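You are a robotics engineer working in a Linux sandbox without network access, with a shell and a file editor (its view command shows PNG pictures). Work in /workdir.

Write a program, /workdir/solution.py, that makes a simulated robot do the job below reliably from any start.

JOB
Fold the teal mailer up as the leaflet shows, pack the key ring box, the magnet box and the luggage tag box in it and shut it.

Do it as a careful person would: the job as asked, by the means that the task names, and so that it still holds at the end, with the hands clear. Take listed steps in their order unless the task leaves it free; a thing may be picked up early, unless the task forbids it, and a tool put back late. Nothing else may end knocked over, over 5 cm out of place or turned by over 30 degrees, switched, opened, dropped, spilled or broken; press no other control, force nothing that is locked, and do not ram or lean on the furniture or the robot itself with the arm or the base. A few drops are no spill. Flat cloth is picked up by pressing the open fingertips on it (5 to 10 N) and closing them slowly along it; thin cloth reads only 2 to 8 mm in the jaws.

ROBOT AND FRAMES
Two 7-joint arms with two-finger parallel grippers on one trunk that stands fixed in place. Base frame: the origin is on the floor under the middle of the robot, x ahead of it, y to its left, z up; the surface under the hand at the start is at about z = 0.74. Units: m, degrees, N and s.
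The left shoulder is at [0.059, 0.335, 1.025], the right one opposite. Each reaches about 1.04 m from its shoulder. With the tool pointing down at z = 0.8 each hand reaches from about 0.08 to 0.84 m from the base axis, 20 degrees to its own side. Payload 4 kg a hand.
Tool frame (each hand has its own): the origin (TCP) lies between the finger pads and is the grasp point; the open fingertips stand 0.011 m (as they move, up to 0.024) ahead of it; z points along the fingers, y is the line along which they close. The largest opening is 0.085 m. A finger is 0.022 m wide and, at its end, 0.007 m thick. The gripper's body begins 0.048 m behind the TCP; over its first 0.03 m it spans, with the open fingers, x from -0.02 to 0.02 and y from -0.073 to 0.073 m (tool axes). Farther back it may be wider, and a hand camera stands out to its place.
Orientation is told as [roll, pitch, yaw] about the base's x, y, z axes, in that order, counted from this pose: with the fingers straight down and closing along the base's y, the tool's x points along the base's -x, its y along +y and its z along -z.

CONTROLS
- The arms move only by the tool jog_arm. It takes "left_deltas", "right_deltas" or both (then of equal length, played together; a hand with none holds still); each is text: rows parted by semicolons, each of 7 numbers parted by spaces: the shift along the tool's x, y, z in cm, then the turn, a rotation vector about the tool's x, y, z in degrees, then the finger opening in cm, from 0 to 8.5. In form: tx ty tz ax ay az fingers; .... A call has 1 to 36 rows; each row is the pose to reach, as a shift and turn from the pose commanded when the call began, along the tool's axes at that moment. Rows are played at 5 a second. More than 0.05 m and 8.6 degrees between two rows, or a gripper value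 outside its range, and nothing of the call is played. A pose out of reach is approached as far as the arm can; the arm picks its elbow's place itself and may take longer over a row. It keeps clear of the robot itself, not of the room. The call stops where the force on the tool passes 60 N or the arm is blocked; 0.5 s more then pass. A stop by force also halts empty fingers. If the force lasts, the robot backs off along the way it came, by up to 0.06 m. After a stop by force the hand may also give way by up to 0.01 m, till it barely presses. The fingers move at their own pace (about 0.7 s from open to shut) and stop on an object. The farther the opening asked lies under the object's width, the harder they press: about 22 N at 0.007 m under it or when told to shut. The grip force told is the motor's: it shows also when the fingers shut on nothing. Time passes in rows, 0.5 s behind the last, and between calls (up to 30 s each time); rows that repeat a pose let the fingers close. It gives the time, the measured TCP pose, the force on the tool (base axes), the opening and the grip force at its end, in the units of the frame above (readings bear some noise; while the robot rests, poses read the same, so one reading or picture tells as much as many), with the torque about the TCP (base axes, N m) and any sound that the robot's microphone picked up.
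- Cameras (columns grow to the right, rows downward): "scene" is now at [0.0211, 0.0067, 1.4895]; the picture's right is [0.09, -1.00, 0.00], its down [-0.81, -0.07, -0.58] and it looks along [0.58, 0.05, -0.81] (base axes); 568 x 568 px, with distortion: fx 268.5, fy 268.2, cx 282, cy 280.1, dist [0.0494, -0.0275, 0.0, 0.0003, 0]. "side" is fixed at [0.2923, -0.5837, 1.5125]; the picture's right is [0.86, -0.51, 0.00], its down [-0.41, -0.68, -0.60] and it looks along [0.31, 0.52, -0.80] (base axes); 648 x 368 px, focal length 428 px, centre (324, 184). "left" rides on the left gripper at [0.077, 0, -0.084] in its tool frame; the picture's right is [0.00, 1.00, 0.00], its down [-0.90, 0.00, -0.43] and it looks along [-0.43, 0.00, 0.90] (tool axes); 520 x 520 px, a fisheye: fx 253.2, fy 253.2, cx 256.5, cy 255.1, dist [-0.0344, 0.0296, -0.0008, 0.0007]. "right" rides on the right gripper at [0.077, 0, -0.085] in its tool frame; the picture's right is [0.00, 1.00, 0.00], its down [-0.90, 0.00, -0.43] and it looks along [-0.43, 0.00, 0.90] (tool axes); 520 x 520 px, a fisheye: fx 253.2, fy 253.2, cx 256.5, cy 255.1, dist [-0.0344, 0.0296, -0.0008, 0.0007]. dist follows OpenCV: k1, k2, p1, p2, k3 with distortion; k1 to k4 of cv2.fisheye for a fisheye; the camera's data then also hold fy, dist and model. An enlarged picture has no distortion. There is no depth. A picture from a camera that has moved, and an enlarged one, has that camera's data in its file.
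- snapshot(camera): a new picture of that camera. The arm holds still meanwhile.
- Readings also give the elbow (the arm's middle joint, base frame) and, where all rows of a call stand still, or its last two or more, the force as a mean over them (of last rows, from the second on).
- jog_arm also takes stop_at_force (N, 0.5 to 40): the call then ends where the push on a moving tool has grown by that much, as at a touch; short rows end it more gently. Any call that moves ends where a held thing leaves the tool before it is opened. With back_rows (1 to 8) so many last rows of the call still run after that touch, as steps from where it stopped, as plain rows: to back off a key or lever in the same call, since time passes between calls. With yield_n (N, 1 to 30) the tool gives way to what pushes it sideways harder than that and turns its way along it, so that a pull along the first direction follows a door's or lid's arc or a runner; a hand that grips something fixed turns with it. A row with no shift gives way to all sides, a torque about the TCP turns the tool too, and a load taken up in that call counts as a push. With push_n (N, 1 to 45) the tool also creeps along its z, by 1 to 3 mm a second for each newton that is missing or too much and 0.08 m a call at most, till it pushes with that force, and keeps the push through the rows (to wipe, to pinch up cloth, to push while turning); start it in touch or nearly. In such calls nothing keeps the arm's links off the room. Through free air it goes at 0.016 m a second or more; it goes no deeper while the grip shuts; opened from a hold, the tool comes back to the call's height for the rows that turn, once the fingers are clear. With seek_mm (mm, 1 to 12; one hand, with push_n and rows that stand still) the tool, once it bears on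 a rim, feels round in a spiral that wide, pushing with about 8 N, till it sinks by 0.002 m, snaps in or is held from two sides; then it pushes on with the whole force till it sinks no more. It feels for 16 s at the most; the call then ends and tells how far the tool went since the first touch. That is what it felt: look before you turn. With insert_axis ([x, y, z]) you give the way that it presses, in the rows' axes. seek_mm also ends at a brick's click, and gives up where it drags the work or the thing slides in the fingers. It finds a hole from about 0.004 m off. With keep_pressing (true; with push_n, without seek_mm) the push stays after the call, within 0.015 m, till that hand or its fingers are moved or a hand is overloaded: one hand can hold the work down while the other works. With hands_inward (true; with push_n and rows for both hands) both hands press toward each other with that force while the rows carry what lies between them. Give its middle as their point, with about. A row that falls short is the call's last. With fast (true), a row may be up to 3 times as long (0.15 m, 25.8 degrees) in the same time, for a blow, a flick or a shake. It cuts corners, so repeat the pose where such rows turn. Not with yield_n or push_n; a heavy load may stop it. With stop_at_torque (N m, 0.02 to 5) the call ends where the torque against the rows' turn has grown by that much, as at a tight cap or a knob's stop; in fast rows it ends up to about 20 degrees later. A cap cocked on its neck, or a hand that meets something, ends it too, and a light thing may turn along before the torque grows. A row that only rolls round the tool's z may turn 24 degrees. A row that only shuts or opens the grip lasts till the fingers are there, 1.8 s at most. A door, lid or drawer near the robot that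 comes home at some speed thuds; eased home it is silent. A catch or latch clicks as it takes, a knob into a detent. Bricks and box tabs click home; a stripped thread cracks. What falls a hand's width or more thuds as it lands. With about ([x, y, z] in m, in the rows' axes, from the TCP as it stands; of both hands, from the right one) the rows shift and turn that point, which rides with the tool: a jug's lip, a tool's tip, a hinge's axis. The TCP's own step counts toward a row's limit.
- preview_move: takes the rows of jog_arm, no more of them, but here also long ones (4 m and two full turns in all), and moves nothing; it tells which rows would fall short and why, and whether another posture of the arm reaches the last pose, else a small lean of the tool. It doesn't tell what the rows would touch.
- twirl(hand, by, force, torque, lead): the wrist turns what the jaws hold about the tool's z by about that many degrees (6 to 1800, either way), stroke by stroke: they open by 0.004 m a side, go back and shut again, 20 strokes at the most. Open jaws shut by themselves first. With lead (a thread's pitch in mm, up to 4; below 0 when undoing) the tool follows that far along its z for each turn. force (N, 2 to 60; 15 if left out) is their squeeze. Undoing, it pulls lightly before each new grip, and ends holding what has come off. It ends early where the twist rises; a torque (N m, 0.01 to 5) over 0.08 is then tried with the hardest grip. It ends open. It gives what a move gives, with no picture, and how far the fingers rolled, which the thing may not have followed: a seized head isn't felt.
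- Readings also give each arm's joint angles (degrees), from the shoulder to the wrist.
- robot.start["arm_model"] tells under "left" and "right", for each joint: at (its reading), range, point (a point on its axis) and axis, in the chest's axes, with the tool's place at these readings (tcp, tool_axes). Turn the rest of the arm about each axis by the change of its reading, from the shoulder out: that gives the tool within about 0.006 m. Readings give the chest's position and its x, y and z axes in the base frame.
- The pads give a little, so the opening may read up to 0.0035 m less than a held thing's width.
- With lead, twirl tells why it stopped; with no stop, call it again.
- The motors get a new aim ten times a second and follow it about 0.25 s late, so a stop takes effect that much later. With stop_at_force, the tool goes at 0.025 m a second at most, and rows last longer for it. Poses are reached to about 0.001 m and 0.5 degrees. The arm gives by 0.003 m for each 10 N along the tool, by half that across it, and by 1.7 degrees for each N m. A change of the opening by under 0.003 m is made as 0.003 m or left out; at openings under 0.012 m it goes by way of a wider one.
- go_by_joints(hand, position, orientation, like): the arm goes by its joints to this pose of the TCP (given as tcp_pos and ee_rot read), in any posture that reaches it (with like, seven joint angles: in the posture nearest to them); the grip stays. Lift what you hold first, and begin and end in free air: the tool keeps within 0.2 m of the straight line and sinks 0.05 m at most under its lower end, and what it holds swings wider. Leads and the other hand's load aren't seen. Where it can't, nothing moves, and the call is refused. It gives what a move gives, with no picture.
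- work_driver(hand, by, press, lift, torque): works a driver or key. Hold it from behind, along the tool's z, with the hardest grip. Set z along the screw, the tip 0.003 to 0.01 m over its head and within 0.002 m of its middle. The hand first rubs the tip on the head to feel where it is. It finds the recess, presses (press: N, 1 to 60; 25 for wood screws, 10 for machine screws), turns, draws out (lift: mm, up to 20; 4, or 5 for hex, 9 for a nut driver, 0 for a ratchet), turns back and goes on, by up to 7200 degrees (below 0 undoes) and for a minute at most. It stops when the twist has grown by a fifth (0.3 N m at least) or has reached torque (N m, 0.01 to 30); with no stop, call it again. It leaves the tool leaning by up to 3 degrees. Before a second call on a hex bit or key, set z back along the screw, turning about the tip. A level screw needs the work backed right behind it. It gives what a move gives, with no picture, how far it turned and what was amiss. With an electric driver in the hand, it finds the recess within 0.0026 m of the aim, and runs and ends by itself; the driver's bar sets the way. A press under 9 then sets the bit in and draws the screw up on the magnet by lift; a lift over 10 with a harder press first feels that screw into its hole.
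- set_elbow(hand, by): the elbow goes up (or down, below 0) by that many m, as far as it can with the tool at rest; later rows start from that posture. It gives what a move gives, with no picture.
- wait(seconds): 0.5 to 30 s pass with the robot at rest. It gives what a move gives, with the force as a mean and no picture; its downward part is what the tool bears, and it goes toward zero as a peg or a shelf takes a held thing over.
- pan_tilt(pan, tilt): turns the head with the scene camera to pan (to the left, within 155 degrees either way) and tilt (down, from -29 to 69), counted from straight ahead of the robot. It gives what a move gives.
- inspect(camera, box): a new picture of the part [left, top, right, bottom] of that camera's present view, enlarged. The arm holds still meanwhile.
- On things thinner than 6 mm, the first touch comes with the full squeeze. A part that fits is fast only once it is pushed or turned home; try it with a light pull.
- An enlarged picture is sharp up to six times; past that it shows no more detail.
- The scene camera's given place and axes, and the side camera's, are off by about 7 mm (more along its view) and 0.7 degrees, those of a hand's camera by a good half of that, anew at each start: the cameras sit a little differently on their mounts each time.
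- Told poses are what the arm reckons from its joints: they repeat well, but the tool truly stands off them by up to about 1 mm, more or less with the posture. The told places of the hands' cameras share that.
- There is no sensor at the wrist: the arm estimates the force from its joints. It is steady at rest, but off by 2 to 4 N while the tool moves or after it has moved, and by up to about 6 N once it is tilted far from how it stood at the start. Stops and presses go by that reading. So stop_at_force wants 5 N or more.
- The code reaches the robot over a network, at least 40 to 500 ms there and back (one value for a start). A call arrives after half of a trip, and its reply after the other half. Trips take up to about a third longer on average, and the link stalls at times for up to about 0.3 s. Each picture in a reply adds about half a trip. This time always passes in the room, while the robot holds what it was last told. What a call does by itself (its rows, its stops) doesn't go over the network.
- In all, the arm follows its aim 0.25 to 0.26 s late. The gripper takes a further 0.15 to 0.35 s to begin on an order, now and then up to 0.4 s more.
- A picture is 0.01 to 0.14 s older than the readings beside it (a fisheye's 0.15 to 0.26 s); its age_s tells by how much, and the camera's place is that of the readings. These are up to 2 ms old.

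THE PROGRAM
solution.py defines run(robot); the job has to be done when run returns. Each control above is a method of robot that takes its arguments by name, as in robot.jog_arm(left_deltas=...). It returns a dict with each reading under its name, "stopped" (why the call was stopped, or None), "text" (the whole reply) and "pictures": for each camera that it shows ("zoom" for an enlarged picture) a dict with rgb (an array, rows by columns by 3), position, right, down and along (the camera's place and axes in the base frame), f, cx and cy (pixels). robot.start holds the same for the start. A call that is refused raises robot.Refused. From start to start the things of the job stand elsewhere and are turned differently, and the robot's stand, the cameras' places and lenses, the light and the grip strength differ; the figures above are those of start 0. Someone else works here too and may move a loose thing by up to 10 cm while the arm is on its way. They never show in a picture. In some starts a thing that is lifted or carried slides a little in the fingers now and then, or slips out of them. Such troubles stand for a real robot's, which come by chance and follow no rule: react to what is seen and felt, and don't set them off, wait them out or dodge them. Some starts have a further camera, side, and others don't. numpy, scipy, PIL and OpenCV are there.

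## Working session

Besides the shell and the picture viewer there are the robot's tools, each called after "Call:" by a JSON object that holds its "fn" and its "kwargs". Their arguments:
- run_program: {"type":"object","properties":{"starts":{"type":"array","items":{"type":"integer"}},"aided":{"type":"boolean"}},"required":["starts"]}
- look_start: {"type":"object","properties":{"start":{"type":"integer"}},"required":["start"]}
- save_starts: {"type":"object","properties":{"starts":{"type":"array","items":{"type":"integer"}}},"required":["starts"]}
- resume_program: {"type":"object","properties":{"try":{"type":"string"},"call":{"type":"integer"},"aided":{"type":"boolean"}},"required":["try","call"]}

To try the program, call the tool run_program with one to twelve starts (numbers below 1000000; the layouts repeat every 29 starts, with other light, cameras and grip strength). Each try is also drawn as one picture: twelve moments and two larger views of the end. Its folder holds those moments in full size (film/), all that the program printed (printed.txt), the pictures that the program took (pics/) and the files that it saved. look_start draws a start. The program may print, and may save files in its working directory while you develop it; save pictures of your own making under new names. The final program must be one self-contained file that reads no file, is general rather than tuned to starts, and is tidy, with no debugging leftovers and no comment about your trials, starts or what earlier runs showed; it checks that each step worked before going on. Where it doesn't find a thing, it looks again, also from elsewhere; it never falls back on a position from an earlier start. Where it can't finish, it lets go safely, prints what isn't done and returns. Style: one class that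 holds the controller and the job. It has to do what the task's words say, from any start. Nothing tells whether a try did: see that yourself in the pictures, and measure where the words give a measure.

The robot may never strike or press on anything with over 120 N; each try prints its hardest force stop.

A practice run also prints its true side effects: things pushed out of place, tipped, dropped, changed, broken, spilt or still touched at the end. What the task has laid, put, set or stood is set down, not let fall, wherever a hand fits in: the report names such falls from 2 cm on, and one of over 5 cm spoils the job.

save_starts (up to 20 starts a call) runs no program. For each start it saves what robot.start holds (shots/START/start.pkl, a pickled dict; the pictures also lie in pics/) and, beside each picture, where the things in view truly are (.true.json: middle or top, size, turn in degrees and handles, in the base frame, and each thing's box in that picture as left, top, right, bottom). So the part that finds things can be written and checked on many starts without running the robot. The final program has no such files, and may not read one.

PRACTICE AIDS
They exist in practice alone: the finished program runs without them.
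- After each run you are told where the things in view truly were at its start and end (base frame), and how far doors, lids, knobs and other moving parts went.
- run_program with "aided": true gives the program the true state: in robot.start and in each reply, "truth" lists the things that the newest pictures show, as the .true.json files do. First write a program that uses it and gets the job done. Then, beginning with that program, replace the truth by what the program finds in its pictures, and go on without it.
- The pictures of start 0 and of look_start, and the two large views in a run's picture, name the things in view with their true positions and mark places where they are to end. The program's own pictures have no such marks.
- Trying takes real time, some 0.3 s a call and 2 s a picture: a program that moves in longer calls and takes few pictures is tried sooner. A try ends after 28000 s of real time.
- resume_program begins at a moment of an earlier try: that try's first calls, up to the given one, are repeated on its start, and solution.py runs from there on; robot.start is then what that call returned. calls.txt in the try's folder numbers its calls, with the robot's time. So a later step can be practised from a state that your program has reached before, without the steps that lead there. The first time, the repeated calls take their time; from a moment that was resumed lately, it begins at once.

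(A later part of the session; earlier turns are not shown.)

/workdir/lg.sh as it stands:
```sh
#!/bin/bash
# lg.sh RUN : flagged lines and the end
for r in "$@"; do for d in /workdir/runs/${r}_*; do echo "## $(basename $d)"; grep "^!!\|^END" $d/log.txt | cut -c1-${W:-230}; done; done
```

```bash
cd /workdir && ls runs | tail -11 | tr '\n' ' '; W=190 ./lg.sh 052 | grep -v "^END" | cut -c1-190; grep -h "note shut" runs/052_*/log.txt
```

```text
051_start9 052_start11 052_start12 052_start13 052_start14 052_start15 052_start4 052_start5 052_start7 052_start8 052_start9 ## 052_start11
## 052_start12
!! BOX 390 krb left [461. -47. -90.] z 0.751 tilt 0 err None m 0.44
!! TROUBLE 393 pack the key ring box | the key ring box does not lie in the mailer as it should
!! TROUBLE 439 pack the luggage tag box | the luggage tag box slipped out of the jaws
!! BOX 446 ltb right [451. 145. -90.] z 0.748 tilt 0 err [ 41.6 100.2  20.7] m 0.76
## 052_start13
!! TROUBLE 188 crease the back wall | stopped in row 3 (left hand): the force on the tool passed its limit at 60 N (the readings are from after the stop); the commanded pose is now the measu
!! VISION 195 x1 [344.  -52.  -88.1] err [-3.9  0.  -0.4] q 0.99 {} tilt 25 | bw=25
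!! VISION 196 x1 [344.  -52.  -88.1] err [-4.   0.  -0.4] q 0.99 {'fw': (0, 1)} tilt 25 | bw=25
!! TROUBLE 495 pack the luggage tag box | the luggage tag box does not lie in the mailer as it should
!! BOX 503 ltb scene [453. -51. -90.] z 0.783 tilt 0 err [21.8 -1.9 -0.2] m 0.94
!! TROUBLE 504 pack the luggage tag box | stopped in row 14 (right hand): the force on the tool passed its limit at 76 N (the readings are from after the stop); the commanded pose is now the
!! BOX 522 ltb scene [468. -53. -92.] z 0.783 tilt 0 err [21.9 -2.2 -0.2] m 0.94
!! BOX 525 ltb right [473. -23. -76.] z 0.783 tilt 0 err [30.7  2.8 -2.9] m 0.87
!! REACH left hand out of reach, approached as far as the arm can: row 1 (row 1: the arm would meet the other arm; short by 0.025 m and 0.0 degrees)
!! TROUBLE 527 pack the luggage tag box | the left hand fell short
!! REACH left hand out of reach, approached as far as the arm can: row 1 (row 1: the arm would meet the other arm; short by 0.023 m and 0.0 degrees)
!! REACH left hand out of reach, approached as far as the arm can: row 1 (row 1: the arm would meet the other arm; short by 0.02 m and 0.0 degrees)
!! TROUBLE 529 pack the luggage tag box | the left hand fell short
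!! GAVE UP pack the luggage tag box
!! REACH left hand out of reach, approached as far as the arm can: row 1 (row 1: the arm would meet the other arm; short by 0.035 m and 0.0 degrees)
!! REACH left hand out of reach, approached as far as the arm can: row 1 (row 1: the arm would meet the other arm; short by 0.02 m and 0.0 degrees)
!! TROUBLE 531 pack the luggage tag box | the left hand fell short
!! REACH left hand out of reach, approached as far as the arm can: row 1 (row 1: the arm would meet the other arm; short by 0.035 m and 0.0 degrees)
!! REACH left hand out of reach, approached as far as the arm can: row 1 (row 1: the arm would meet the other arm; short by 0.02 m and 0.0 degrees)
!! TROUBLE 533 pack the luggage tag box | the left hand fell short
!! REACH left hand out of reach, approached as far as the arm can: row 1 (row 1: the arm would meet the other arm; short by 0.035 m and 0.0 degrees)
!! REACH left hand out of reach, approached as far as the arm can: row 1 (row 1: the arm would meet the other arm; short by 0.02 m and 0.0 degrees)
!! TROUBLE 535 pack the luggage tag box | the left hand fell short
!! REACH left hand out of reach, approached as far as the arm can: row 1 (row 1: the arm would meet the other arm; short by 0.035 m and 0.0 degrees)
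!! REACH left hand out of reach, approached as far as the arm can: row 1 (row 1: the arm would meet the other arm; short by 0.02 m and 0.0 degrees)
!! TROUBLE 537 pack the luggage tag box | the left hand fell short
## 052_start14
!! TROUBLE 287 fold the left front ear in | go_by_joints was refused: it found no way there; nothing moved
## 052_start15
## 052_start4
## 052_start5
!! TROUBLE 63 set the magnet box aside | a finger came down on the magnet box
## 052_start7
!! VISION 282 x1 [490. -50. -90.] err [ 0.8 -0.5 -0.1] q 0.97 {'rfe': (98, 91)} tilt 0 | bw=80 fw=85 lbe=-26 lfe=-24 rbe=88 rfe=91
## 052_start8
!! TROUBLE 459 fold the flap | the flap stands at only 49 degrees
!! TROUBLE 488 fold the flap | the mailer does not follow the hand
!! REACH right hand out of reach, approached as far as the arm can: row 16 (row 16: joint 4 at its end (1 is at the shoulder); short by 0.011 m and 0.0 degrees)
!! TROUBLE 493 fold the flap | the right hand fell short
!! REACH right hand out of reach, approached as far as the arm can: row 1 (row 1: joint 4 at its end (1 is at the shoulder); short by 0.022 m and 0.0 degrees)
!! REACH right hand out of reach, approached as far as the arm can: row 1 (row 1: joint 4 at its end (1 is at the shoulder); short by 0.025 m and 0.0 degrees)
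!! TROUBLE 495 fold the flap | the right hand fell short
!! GAVE UP fold the flap
!! REACH right hand out of reach, approached as far as the arm can: row 1 (row 1: joint 4 at its end (1 is at the shoulder); short by 0.024 m and 0.0 degrees)
!! REACH right hand out of reach, approached as far as the arm can: row 1 (row 1: joint 4 at its end (1 is at the shoulder); short by 0.019 m and 0.0 degrees)
!! TROUBLE 497 fold the flap | the right hand fell short
!! REACH right hand out of reach, approached as far as the arm can: row 1 (row 1: joint 4 at its end (1 is at the shoulder); short by 0.024 m and 0.0 degrees)
!! REACH right hand out of reach, approached as far as the arm can: row 1 (row 1: joint 4 at its end (1 is at the shoulder); short by 0.023 m and 0.0 degrees)
!! TROUBLE 499 fold the flap | the right hand fell short
!! REACH right hand out of reach, approached as far as the arm can: row 1 (row 1: joint 4 at its end (1 is at the shoulder); short by 0.024 m and 0.0 degrees)
!! REACH right hand out of reach, approached as far as the arm can: row 1 (row 1: joint 4 at its end (1 is at the shoulder); short by 0.012 m and 0.0 degrees)
!! TROUBLE 501 fold the flap | the right hand fell short
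!! REACH right hand out of reach, approached as far as the arm can: row 1 (row 1: joint 4 at its end (1 is at the shoulder); short by 0.024 m and 0.0 degrees)
!! REACH right hand out of reach, approached as far as the arm can: row 1 (row 1: joint 4 at its end (1 is at the shoulder); short by 0.016 m and 0.0 degrees)
!! TROUBLE 503 fold the flap | the right hand fell short
## 052_start9
!! VISION 154 x1 [434.  -48.  -90.1] err [ 1.2 -1.6  0.1] q 0.99 {'bw': (-11, 7)} tilt 7 | bw=7 fw=8
!! TROUBLE 154 crease the back wall | the back wall stands at only -11 degrees
!! BOX 425 krb left [492. -51. -88.] z 0.751 tilt 0 err None m 0.45
!! TROUBLE 428 pack the key ring box | the key ring box does not lie in the mailer as it should
!! BOX 432 krb right [492. -51. -88.] z 0.751 tilt 0 err None m 0.44
!! BOX 436 krb scene [492. -51. -88.] z 0.751 tilt 0 err None m 0.55
!! BOX 439 krb left [492. -51. -88.] z 0.751 tilt 0 err None m 0.56
!! BOX 443 krb right [492. -51. -88.] z 0.751 tilt 0 err None m 0.48
!! BOX 447 krb left [492. -51. -88.] z 0.751 tilt 0 err None m 0.46
!! BOX 451 krb right [492. -51. -88.] z 0.751 tilt 0 err None m 0.52
!! TROUBLE 452 pack the key ring box | the key ring box is not in sight
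!! BOX 456 krb right [492. -51. -88.] z 0.751 tilt 0 err None m 0.44
!! BOX 460 krb scene [492. -51. -88.] z 0.751 tilt 0 err None m 0.54
!! BOX 463 krb left [492. -51. -88.] z 0.751 tilt 0 err None m 0.57
!! BOX 467 krb right [492. -51. -88.] z 0.751 tilt 0 err None m 0.53
!! BOX 471 krb left [492. -51. -88.] z 0.751 tilt 0 err None m 0.50
!! BOX 475 krb right [492. -51. -88.] z 0.751 tilt 0 err None m 0.51
!! TROUBLE 476 pack the key ring box | the key ring box is not in sight
!! BOX 480 krb right [492. -51. -88.] z 0.751 tilt 0 err None m 0.44
!! BOX 484 krb scene [492. -51. -88.] z 0.751 tilt 0 err None m 0.55
!! BOX 487 krb left [492. -51. -88.] z 0.751 tilt 0 err None m 0.57
!! BOX 491 krb right [492. -51. -88.] z 0.751 tilt 0 err None m 0.48
!! BOX 495 krb left [492. -51. -88.] z 0.751 tilt 0 err None m 0.48
!! BOX 499 krb right [492. -51. -88.] z 0.751 tilt 0 err None m 0.51
!! TROUBLE 500 pack the key ring box | the key ring box is not in sight
!! GAVE UP pack the key ring box
 note shut 93.0 72.0 1.0
 note shut 93.0 72.0 1.0
 note shut 93.0 90.0 1.0
 note shut 93.0 90.0 1.0
 note shut 93.0 90.0 1.0
 note shut 93.0 72.0 0.9875776397515528
 note shut 93.0 90.0 1.0
```

```bash
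cd /workdir; ls; wc -l src/*; cat src/1_head.py
```

```text
build.sh
dev
last.sh
lg.sh
m.png
m1.png
mk.py
mont.py
pics
runs
sh.sh
shots
solution.py
src
src_v1
src_v2
start0
  119 src/1_head.py
  265 src/2_see.py
  101 src/3_boxes.py
  182 src/4_move.py
  239 src/5_prepare.py
  281 src/6_fold.py
  212 src/7_finish.py
 1399 total
"""Folds the teal mailer as its leaflet shows, packs the three gift boxes and shuts it.

Lengths are in mm and angles in degrees. The mailer's frame has its origin on the table under the
middle of the mailer's floor, X to the right, Y toward the lid and Z up. A pose is a tuple of the
TCP's place, the tool's axes (both in the base frame) and the opening of the jaws.
"""
import re
from collections import namedtuple
from contextlib import suppress

import cv2
import numpy as np
from scipy.optimize import least_squares
from scipy.spatial.transform import Rotation

TABLE = 740.0
HANDS = ('left', 'right')
OTHER = {'left': 'right', 'right': 'left'}
SIDE = {'left': -1, 'right': 1}
FINGERS_DOWN = np.diag([-1.0, 1.0, -1.0])
UP = np.array([0.0, 0.0, 1.0])
SQUARE = -90.0  # the mailer's yaw when its front faces the robot
STATION_Y = -50.0  # where across the table the mailer is folded
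HOME_JOINTS = [-25, 2, -25, 100, 0, 80, 90]
FLIPPED_JOINTS = [17, 31, 18, 135, 52, -40, 45]  # the wrist bent the other way, which keeps the elbow in
PACKING_LEANS = (10, 16)
BOX_HEIGHT = 16.0
BOXES = {'key ring box': (50.0, 80.0), 'magnet box': (55.0, 80.0), 'luggage tag box': (52.0, 84.0)}

# Each box's top: the card's colour, the bands of its picture (upper edge, colour) and the white spot in it.
LABELS = {
    'key ring box': ((110, 107, 106), [(35, (100, 76, 74)), (23, (40, 34, 38)), (5, (40, 40, 48))], (0, 2, 11)),
    'magnet box': ((114, 78, 44), [(35, (130, 98, 66)), (14, (88, 54, 72)), (2, (48, 38, 56))], (4.5, 21.5, 5.5)),
    'luggage tag box': ((38, 65, 44), [(36.5, (62, 90, 110)), (15, (55, 80, 48)), (0, (24, 46, 28))], (5, 21.5, 5.5)),
}

# The flat blank: each panel's parent, a point on its crease, the crease's axis and its outline.
MIDDLE_PANELS = {
    'floor': (None, (0, 51.5), (-1, 0), [(-98.2, -51.5), (98.2, -51.5), (98.2, 51.5), (-98.2, 51.5)]),
    'front wall': ('floor', (0, -51.5), (-1, 0), [(-95, -51.5), (-95, -114.7), (-11, -114.7), (-8, -107), (0, -103.7),
                                                  (8, -107), (11, -114.7), (95, -114.7), (95, -51.5)]),
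    'back wall': ('floor', (0, 51.5), (1, 0), [(-95, 51.5), (95, 51.5), (95, 114.5), (-95, 114.5)]),
    'lid': ('back wall', (0, 114.5), (1, 0), [(-87, 114.5), (87, 114.5), (87, 214.3), (-87, 214.3)]),
    'flap': ('lid', (0, 214.3), (1, 0), [(-82, 214.3), (82, 214.3), (82, 251), (76, 264.5), (63, 270.3), (-63, 270.3),
                                         (-76, 264.5), (-82, 251)]),
}
RIGHT_PANELS = {
    'front ear': ('front wall', (95, 0), (0, -1), [(95, -112.5), (118, -110.5), (141.5, -97), (141.5, -57.5),
                                                   (138, -54), (95, -54)]),
    'back ear': ('back wall', (95, 0), (0, -1), [(95, 54), (138, 54), (141.5, 57.5), (141.5, 97), (118, 110.5),
                                                 (95, 112.5)]),
    'wing': ('lid', (87, 0), (0, -1), [(87, 117.5), (100, 120.5), (114, 129), (127, 141.5), (140, 158), (140, 188),
                                       (87, 207.5)]),
    'outer wall': ('floor', (98.2, 0), (0, -1), [(98.2, -52.5), (161.3, -52.5), (161.3, 52.5), (98.2, 52.5)]),
    'wall top': ('outer wall', (161.3, 0), (0, -1), [(161.3, -48.5), (168.1, -48.5), (168.1, 48.5), (161.3, 48.5)]),
    'inner wall': ('wall top', (168.1, 0), (0, -1), [(168.1, -48.3), (228, -45.3), (228, -11), (231, -9), (231, 9),
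                                                     (228, 11), (228, 45.3), (168.1, 48.3)]),
}

# How the right hand stands while it pushes a panel round: the panel's angle, the camera's bearing, the lean to X and Y.
EAR_POSTURES = {
    'back': [(0, 190, 52, 0), (45, 195, 54, -10), (90, 225, 46, -20), (130, 255, 30, -26), (170, 270, 20, -28)],
    'front': [(0, 170, 35, 0), (90, 190, 22, 0), (130, 230, 22, 3), (170, 262, 20, 3)],
}
WING_POSTURES = [(0, 270, 22, 0), (60, 270, 20, -8), (110, 270, 14, -12), (170, 270, 8, -16)]

# A box in the jaws: the bearing of the hand's camera, the hand's lean and the fingertips' height on the box.
Grip = namedtuple('Grip', 'name hand camera lean height')


def sin(angle):
    return np.sin(np.radians(angle))


def cos(angle):
    return np.cos(np.radians(angle))


def wrap(angle, period=360):
    return (angle + period / 2) % period - period / 2


def unit(vectors):
    return vectors / (np.linalg.norm(vectors, axis=-1, keepdims=True) + 1e-12)


def turn(x=0.0, y=0.0, z=0.0):
    """The matrix of a rotation vector."""
    return cv2.Rodrigues(np.radians([x, y, z]))[0]


def rotation_vector(matrix):
    return np.degrees(Rotation.from_matrix(matrix).as_rotvec())


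class MailerJob:
    """The controller, the eyes and the steps of the job."""

    class Trouble(Exception):
        """A step did not work."""

    def __init__(self, robot):
        self.robot = robot
        self.reading = robot.start
        self.aim = {hand: self.measured(hand) for hand in HANDS}
        self.mounts = {camera: np.zeros(6) for camera in ('scene',) + HANDS}
        self.whites = {}
        self.overview = None
        self.prints = []
        self.left_edge = 580.0
        self.place = np.array([450.0, 0.0, SQUARE])
        self.boxes = {}
        self.handled = set()
        self.packed = []
        self.loose = []
        self.carrying = None
        self.clicked = False
        self.pressing = dict.fromkeys(HANDS, False)
        self.build_model()
```

```bash
cd /workdir; cat src/2_see.py src/3_boxes.py
```

```text
    # ------------------------------------------------------------------ pictures

    def prepare(self, picture, camera):
        """A picture with its camera's data and the channels that the eyes work on.

        'rgb' is balanced so that the table is white. 'evidence' is 1 on faces of the card, -1 off them
        and 0 where an arm or the leaflet's teal print leaves it open.
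        """
        rgb = cv2.GaussianBlur(np.float32(picture['rgb']), (0, 0), 0.7)
        view = dict(picture, camera=camera, rgb=rgb, position=1000 * np.array(picture['position']),
                    axes=np.array([picture['right'], picture['down'], picture['along']]))
        if camera not in self.whites:
            patch = self.from_above(view, 'rgb', np.arange(370, 620, 10), np.arange(-450, 450, 10)).reshape(-1, 3)
            self.whites[camera] = np.median(patch[patch[:, 0] >= np.nanmedian(patch[:, 0])], axis=0)
        rgb /= self.whites[camera]
        teal = (rgb[..., 1] + rgb[..., 2]) / 2 - rgb[..., 0]
        is_teal = rgb[..., 1:].min(2) > 1.35 * rgb[..., 0] + 0.01
        arms, prints = np.zeros((2, *teal.shape), np.uint8)
        if camera == 'scene':
            balls = self.arm_balls()
            depths = np.maximum((balls[:, :3] - view['position']) @ view['axes'][2], 50)
            for pixel, radius in zip(self.project(view, balls[:, :3]), 1.1 * view['f'] * balls[:, 3] / depths):
                cv2.circle(arms, [int(v) for v in pixel], int(radius), 1, -1)
            for outline in self.prints:
                cv2.fillPoly(prints, [np.int32(self.project(view, outline))], 1)
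        unbroken = teal / np.maximum(cv2.morphologyEx(teal, cv2.MORPH_CLOSE, np.ones((7, 7), np.uint8)), 0.01)
        evidence = np.where(is_teal, np.clip((unbroken - 0.65) / 0.2, -1, 1), -1)
        evidence[np.where(evidence > 0, prints, arms) > 0] = 0
        return dict(view, teal=teal, is_teal=np.float32(is_teal), evidence=np.float32(evidence), arms=np.float32(arms))

    def arm_balls(self):
        """Balls (middle and radius) that cover both forearms and hands."""
        balls = []
        for hand in HANDS:
            place, axes, opening = self.measured(hand)
            tool = [(0, 0, z, 46) for z in range(-90, -320, -20)] + [(80, 0, -103, 28), (-42, 0, -104, 28)]
            for sign in (-1, 1):
                tool += [(55, 25 * sign, -157, 32), (0, 42 * sign, -70, 32), (0, sign * (opening / 2 + 14), -35, 27),
                         (0, sign * (opening / 2 + 5), -8, 18), (0, sign * (opening / 2 + 3), 12, 15)]
            balls += [(*(place + axes @ ball[:3]), ball[3]) for ball in tool]
            elbow = 1000 * np.array(self.reading[hand + '_elbow'])
            balls += [(*middle, 55) for middle in np.linspace(place - 310 * axes[:, 2], elbow, 14)]
        return np.array(balls)

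    def eye(self, view):
        return view['position'] + self.mounts[view['camera']][:3] @ view['axes']

    def project(self, view, points):
        local = (points - self.eye(view)) @ view['axes'].T @ turn(*self.mounts[view['camera']][3:])
        across, depth, k = local[..., :2], local[..., 2:], view.get('dist')
        radius = np.linalg.norm(across, axis=-1, keepdims=True) + 1e-9
        if k is not None and view['model'] == 'fisheye':
            angle = np.arctan2(radius, depth)
            reach = angle * np.polyval([*k[::-1], 1], angle ** 2)
        else:
            reach = np.minimum(radius / np.maximum(depth, 1), 2.0)
            if k is not None:
                reach = reach * np.polyval([k[4], k[1], k[0], 1], reach ** 2)
        return across / radius * reach * [view['f'], view.get('fy', view['f'])] + [view['cx'], view['cy']]

    @staticmethod
    def sample(image, pixels):
        """The image's values at an array of pixels; NaN outside the picture."""
        grid = pixels.reshape(-1, pixels.shape[-2], 2).astype(np.float32)
        values = cv2.remap(image, grid, None, cv2.INTER_LINEAR, borderValue=(np.nan,) * 3)
        return values.reshape(pixels.shape[:-1] + image.shape[2:])

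    def from_above(self, view, channel, xs, ys, height=0):
        """A channel laid out on a level plane; the rows follow xs and the columns ys."""
        grid = np.stack(np.broadcast_arrays(xs[:, None], ys[None], TABLE + height), -1)
        return self.sample(view[channel], self.project(view, grid))

    def snapshot(self, camera):
        return self.prepare(self.robot.snapshot(camera=camera)['pictures'][camera], camera)

    def close_up(self, points, margin=25):
        """An enlarged picture of the head camera that holds these points."""
        pixels = self.project(self.overview, points)
        rows, columns = self.overview['teal'].shape
        half = min(np.ptp(pixels, axis=0).max() / 2 + margin, rows / 2 - 1)
        middle = np.clip((pixels.min(0) + pixels.max(0)) / 2, half, [columns - 1 - half, rows - 1 - half])
        box = [int(v) for v in (*(middle - half), *(middle + half))]
        return self.prepare(self.robot.inspect(camera='scene', box=box)['pictures']['zoom'], 'scene')

    # ------------------------------------------------------------------ the mailer's model

    def build_model(self):
        """The panels, a map of the flat blank and points along every panel's rim."""
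        self.panels = dict(MIDDLE_PANELS)
        for side, sign in SIDE.items():
            for name, (parent, pivot, axis, outline) in RIGHT_PANELS.items():
                self.panels[f'{side} {name}'] = (
                    f'{side} {parent}' if parent in RIGHT_PANELS else parent, (sign * pivot[0], 0), (0, sign * axis[1]),
                    [(sign * x, y) for x, y in outline][::sign])
        self.folds = dict.fromkeys(self.panels, 0.0)
        self.chart = np.zeros((600, 600), np.uint8)
        rim = []
        for index, (_, _, _, outline) in enumerate(self.panels.values()):
            corners = np.array(outline, float)
            cv2.fillPoly(self.chart, [np.int32(16 * (corners + 300))], index + 1, shift=4)
            for a, b in zip(corners, np.roll(corners, -1, 0)):
                count, along = int(np.linalg.norm(b - a) / 5), unit(b - a)
                rim += [(index, *(a + (b - a) * (k + 0.5) / count), along[1], -along[0]) for k in range(count)]
        rim = np.array(rim)
        self.rim_panel = rim[:, 0].astype(int)
        self.rim_points = np.c_[rim[:, 1:3], np.full(len(rim), 1.5)]
        self.rim_outward = np.c_[rim[:, 3:], np.zeros(len(rim))]
        self.rim_is_cut = self.charted(self.rim_points + 1.5 * self.rim_outward) == 0

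    def charted(self, points):
        cells = np.clip(np.round(points[..., :2]) + 300, 0, 599).astype(int)
        return self.chart[cells[..., 1], cells[..., 0]]

    @property
    def axes(self):
        return turn(z=self.place[2])

    def point(self, x, y, z):
        """A point of the mailer's frame in the base frame."""
        return np.array([*self.place[:2], TABLE]) + self.axes @ [x, y, z]

    def local(self, points):
        return (points - self.point(0, 0, 0)) @ self.axes

    def frames(self):
        """Each panel's rotation and shift from the flat blank to the base frame.

        A back crease below zero stands for the blank that has rocked onto its back wall and lifts its floor.
        """
        frames, back = {None: (self.axes, self.point(0, 0, 0))}, self.folds['back wall']
        folds = {**self.folds, 'floor': max(-back, 0), 'back wall': abs(back)}
        for name, (parent, pivot, axis, _) in self.panels.items():
            fold, pivot = turn(*np.multiply(axis, folds[name])), np.array([*pivot, 1.5])
            rotation, shift = frames[parent]
            frames[name] = rotation @ fold, shift + rotation @ (pivot - fold @ pivot)
        return [np.array([frames[name][part] for name in self.panels]) for part in (0, 1)]

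    def rim(self, eye):
        """The rim points on the faces turned to the eye, with their outward and facing directions."""
        rotations, shifts = (part[self.rim_panel] for part in self.frames())
        points = np.einsum('nij,nj->ni', rotations, self.rim_points) + shifts
        facing = rotations[:, :, 2] * np.sign(np.sum(rotations[:, :, 2] * (eye - points), 1, keepdims=True))
        return points + 1.5 * facing, np.einsum('nij,nj->ni', rotations, self.rim_outward), facing

    def card_ahead(self, eye, points):
        """How far before each point (behind it, if negative) the line of sight first meets card."""
        rays, first = unit(points - eye), np.full(len(points), 1e6)
        for index, (rotation, shift) in enumerate(zip(*self.frames())):
            start, way = (eye - shift) @ rotation, rays @ rotation
            length = (1.5 - start[2]) / (way[:, 2] + 1e-9)
            hit = (self.charted(start + length[:, None] * way) == index + 1) & (length > 0)
            first[hit] = np.minimum(first, length)[hit]
        return np.linalg.norm(points - eye, axis=1) - first

    def contour(self, view):
        """Where teal should end in this view: rim indices, pixels and outward directions."""
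        eye = self.eye(view)
        points, outward, facing = self.rim(eye)
        sight = unit(eye - points)
        slant = np.sum(sight * facing, 1, keepdims=True)
        along = np.cross(outward, facing)
        away = np.cross(sight, along)
        away = unit(away * np.sign(np.sum(away * outward, 1, keepdims=True)))
        shown = (self.card_ahead(eye, points - 3 * outward) < 0) & (self.card_ahead(eye, points + 2 * away) < 4)
        clear = self.card_ahead(eye, points + 4 * away) < -1e4
        cut_shows = self.rim_is_cut & (np.sum(sight * outward, 1) > 0.35)
        chosen = np.flatnonzero(shown & (clear | cut_shows) & (slant[:, 0] > 0.08))
        pixels = self.project(view, points[chosen])
        tangents = unit(self.project(view, (points + along)[chosen]) - pixels)
        normals = tangents[:, ::-1] * [1, -1]
        normals *= np.sign(np.sum(normals * (self.project(view, (points + away)[chosen]) - pixels), 1, keepdims=True))
        return chosen, pixels, normals

    def find_edges(self, image, pixels, normals, reach):
        """The offset along each normal at which the image falls most steeply, and that fall."""
        offsets = np.arange(-reach - 1, reach + 1.1, 0.5)
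        line = pixels[:, None] + offsets[:, None] * normals[:, None]
        beside = normals[:, None, ::-1] * [1, -1]
        profile = sum(self.sample(image, line + k * beside) for k in (-1.5, 0, 1.5)) / 3
        fall = np.nan_to_num(profile[:, :-4] - profile[:, 4:])
        offsets = offsets[2:-2]
        best = np.argmax(fall * np.exp(-0.5 * (offsets / reach) ** 2), 1)
        rows, inner = np.arange(len(best)), np.clip(best, 1, len(offsets) - 2)
        before, peak, after = (fall[rows, inner + k] for k in (-1, 0, 1))
        shift = np.clip((after - before) / np.maximum(4 * peak - 2 * before - 2 * after, 1e-6), -1, 1)
        return offsets[inner] + shift / 2, peak

    def fit(self, views, creases=(), cameras=(), reaches=(10, 5, 2.5)):
        """Moves the model (and the cameras' mounts) until its contour lies on the pictures' edges."""
        def assign(values):
            self.place = values[:3].copy()
            self.folds.update(zip(creases, values[3:]))
            self.mounts.update(zip(cameras, values[3 + len(creases):].reshape(-1, 6).copy()))

        def misses(values):
            assign(values)
            gaps = [np.sum((self.project(view, self.rim(self.eye(view))[0][chosen]) - pixels) * normals, 1)
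                    for view, chosen, pixels, normals in matches]
            gaps = np.concatenate(gaps)
            return np.r_[np.sign(gaps) * np.sqrt(np.log1p((4 * gaps / reach) ** 2)), (values - expected) / leeway]

        values = np.r_[self.place, [self.folds[c] for c in creases], [v for c in cameras for v in self.mounts[c]]]
        expected = np.r_[values[:3 + len(creases)], np.zeros(6 * len(cameras))]
        leeway = np.r_[10, 10, 5, [10] * len(creases), [4, 4, 4, 0.4, 0.4, 0.4] * len(cameras)]
        for reach in reaches:
            matches = []
            for view in views:
                chosen, pixels, normals = self.contour(view)
                offsets, fall = self.find_edges(view['teal'], pixels, normals, reach)
                pixels = pixels + offsets[:, None] * normals
                good = (fall > 0.03) & (self.sample(view['is_teal'], pixels - 2.5 * normals) > 0.5)
                matches.append((view, chosen[good], pixels[good], normals[good]))
            values = least_squares(misses, values, x_scale=leeway, max_nfev=8).x
            assign(values)

    def outlines(self):
        return [np.c_[outline, np.full(len(outline), 1.5)] @ rotation.T + shift
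                for (_, _, _, outline), rotation, shift in zip(self.panels.values(), *self.frames())]

    def drawn(self, view):
        """The pixels that the card's faces should fill; its cut edges are left out."""
        mask, eye = np.zeros(view['teal'].shape, np.uint8), self.eye(view)
        for corners in self.outlines():
            cv2.fillPoly(mask, [np.int32(16 * self.project(view, corners))], 1, shift=4)
        points, outward, facing = self.rim(eye)
        cut = self.rim_is_cut & (np.sum(unit(eye - points) * outward, 1) > 0.35)
        cut &= self.card_ahead(eye, points - 1.5 * facing) < 3
        along = 3 * np.cross(outward, facing)
        strips = np.stack([points - along, points + along, points + along - 2 * facing, points - along - 2 * facing], 1)
        for strip in np.int32(16 * self.project(view, strips[cut] - 0.5 * facing[cut, None])):
            cv2.fillConvexPoly(mask, strip, 0, shift=4)
        return mask > 0

    def agreement(self, view):
        """The share of the model's contour, where no arm hides it, that lies on an edge of the teal."""
        _, pixels, normals = self.contour(view)
        fall = self.find_edges(view['teal'], pixels, normals, 2)[1]
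        on_edge = (fall > 0.03) & (self.sample(view['is_teal'], pixels - 3.5 * normals) > 0.5)
        return on_edge.sum() / max(np.sum(on_edge | (self.sample(view['arms'], pixels) < 0.5)), 40)

    def scan(self, view, crease, angles):
        """Sets a crease to the angle that the view bears out best."""
        scores = []
        for angle in angles:
            self.folds[crease] = angle
            scores.append(view['evidence'][self.drawn(view)].sum())
        self.folds[crease] = float(angles[np.argmax(scores)])

    def search(self, view, yaws, cell=4):
        """Sets the model to the place on the table where its shape covers the teal best."""
        xs, ys = np.arange(-100.0, 1150, cell), np.arange(-900.0, 900, cell)
        evidence = np.nan_to_num(self.from_above(view, 'evidence', xs, ys))
        eye, best, size = self.eye(view), (-np.inf, self.place), 800 // cell + 1
        for yaw in yaws:
            self.place = np.r_[self.place[:2], yaw]
            shape = np.zeros((size, size), np.float32)
            for corners in self.outlines():
                shadow = eye + (corners - eye) * (TABLE - eye[2]) / (corners[:, 2:] - eye[2])
                cv2.fillPoly(shape, [np.int32(np.round((shadow[:, 1::-1] - self.place[1::-1]) / cell) + size // 2)], 1)
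            scores = cv2.filter2D(evidence, -1, shape)
            row, column = np.unravel_index(np.argmax(scores), scores.shape)
            if scores[row, column] > best[0]:
                best = scores[row, column], np.array([xs[row], ys[column], yaw])
        self.place = best[1]

    # ------------------------------------------------------------------ the table and the boxes

    def survey_table(self):
        """Finds the table's front and left edges and the leaflet, whose print is teal too."""
        view = self.overview
        xs, ys = np.arange(170.0, 1300, 2), np.arange(-600.0, 800, 2)
        rgb = self.from_above(view, 'rgb', xs, ys)
        blue = np.clip(rgb[:120, np.abs(ys) < 400, 2], 0, 0.75)
        self.edge = xs[3 + np.argmax(np.nanmedian(blue[6:] - blue[:-6], axis=1))]
        self.far = self.edge + 450
        grey = rgb[(xs > self.edge + 60) & (xs < self.edge + 300)].mean(2)
        dip = np.nan_to_num(grey[:, :-14] - grey[:, 14:])
        self.left_edge = ys[14 + np.argmax(np.median(dip, axis=0) * (ys[14:] > 450))]
        printed = (self.from_above(view, 'is_teal', xs, ys) > 0.5) & (xs[:, None] > self.far)
        printed &= ~(self.from_above(dict(view, card=np.float32(self.drawn(view))), 'card', xs, ys) > 0)
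        count, patches, sizes, _ = cv2.connectedComponentsWithStats(
            cv2.morphologyEx(np.uint8(printed), cv2.MORPH_OPEN, np.ones((7, 7), np.uint8)))
        self.prints = []
        for patch in range(1, count):
            grown = cv2.dilate(np.uint8(patches == patch), np.ones((7, 7), np.uint8))
            hull = cv2.convexHull(cv2.findNonZero(grown))[:, 0]
            self.prints.append(np.c_[xs[hull[:, 1]], ys[hull[:, 0]], np.full(len(hull), TABLE)])

    @staticmethod
    def label(name, across, along):
        """The colours of a box's top at these places on it."""
        (width, length), (card, bands, (x, y, radius)) = BOXES[name], LABELS[name]
        colours = np.broadcast_to(np.float32(card), (*across.shape, 3))
        inset = np.minimum(0.4 * width - abs(across), along + 0.14 * length)
        layers = [(np.minimum(inset, top - along), colour) for top, colour in bands]
        layers.append((radius - np.hypot(across - x, along - y), (118, 114, 110)))
        for reach, line in ((0.4, 0.245), (0.24, 0.385)):
            layers.append((np.minimum(reach * width - abs(across), 1.8 - abs(along + line * length)),
                           0.65 * np.float32(card)))
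        for depth, colour in layers:
            share = np.clip(0.5 + depth / 3, 0, 1)[..., None]
            colours = colours * (1 - share) + share * colour
        return np.float32(colours / 100)

    def search_box(self, view, name, xs, ys, height=BOX_HEIGHT):
        """The places (x, y, yaw) on a level grid that look most like the box's top, best first."""
        rgb = np.nan_to_num(self.from_above(view, 'rgb', xs, ys, height))
        cell, (width, length) = xs[1] - xs[0], BOXES[name]
        half = int(50 / cell)
        dx, dy = np.mgrid[-half:half + 1, -half:half + 1] * cell
        grey, square = rgb.mean(2), (rgb ** 2).mean(2)
        best, best_yaw = np.zeros((2, len(xs), len(ys)))
        for yaw in range(0, 360, 10):
            across, along = dx * cos(yaw) + dy * sin(yaw), dy * cos(yaw) - dx * sin(yaw)
            inside = np.float32((abs(across) < width / 2 - 1) & (abs(along) < length / 2 - 1))
            pattern = self.label(name, across, along)
            pattern = (pattern - pattern[inside > 0].mean()) * inside[..., None]
            mean, power = (cv2.filter2D(image, -1, inside / inside.sum()) for image in (grey, square))
            spread = np.sqrt(3 * inside.sum() * (np.maximum(power - mean ** 2, 0) + 0.002))
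            match = sum(cv2.filter2D(rgb[..., k], -1, pattern[..., k]) for k in range(3))
            match /= spread * np.linalg.norm(pattern)
            best_yaw[match > best] = yaw
            best = np.maximum(best, match)
        rows, columns = np.nonzero((best == cv2.dilate(best, np.ones((half, half)))) & (best > 0.4))
        return [np.array([xs[rows[k]], ys[columns[k]], best_yaw[rows[k], columns[k]]])
                for k in np.argsort(-best[rows, columns])[:4]]

    def fit_box(self, view, name, middle, axes, leeway):
        """Refines the middle and the axes of a box's top; the third result tells how well it matches."""
        width, length = BOXES[name]
        across, along = np.meshgrid(np.arange(2.5 - width / 2, width / 2 - 2, 1.5),
                                    np.arange(2.5 - length / 2, length / 2 - 2, 1.5))
        spots, pattern = np.dstack([across, along, 0 * across]), self.label(name, across, along)
        pattern = (pattern - pattern.mean()) / pattern.std()
        pixel = np.linalg.norm(middle - view['position']) / view['f']

        def moved(change):
            return middle + axes @ change[:3], axes @ turn(*change[3:])

        def seen(change):
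            place, turned = moved(change)
            colours = np.nan_to_num(self.sample(image, self.project(view, place + spots @ turned.T)))
            return (colours - colours.mean()) / (colours.std() + 1e-6)

        def misses(steps):
            return np.r_[(seen(steps * leeway) - pattern).ravel(), steps]

        def slopes(steps):
            return np.transpose([(misses(steps + d) - misses(steps - d)) / 0.2 for d in 0.1 * np.eye(6)])

        steps, leeway = np.zeros(6), np.array(leeway, float)
        for blur in (3.0, 1.0):
            image = cv2.GaussianBlur(view['rgb'], (0, 0), blur / pixel)
            steps = least_squares(misses, steps, slopes, loss='soft_l1', f_scale=0.5, max_nfev=15).x
        return *moved(steps * leeway), float(np.mean(seen(steps * leeway) * pattern))

    def spot_box(self, view, name, xs, ys, height=BOX_HEIGHT):
        """The box's place (x, y, yaw) within a level grid, or None where the view does not show it."""
        for x, y, yaw in self.search_box(view, name, xs, ys, height):
            middle, axes, match = self.fit_box(view, name, np.array([x, y, TABLE + height]), turn(z=yaw),
                                               (4, 4, 0, 0, 0, 5))
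            self.last_match = match
            if match > 0.75:
                return np.array([*middle[:2], np.degrees(np.arctan2(axes[1, 0], axes[0, 0]))])
        return None
```

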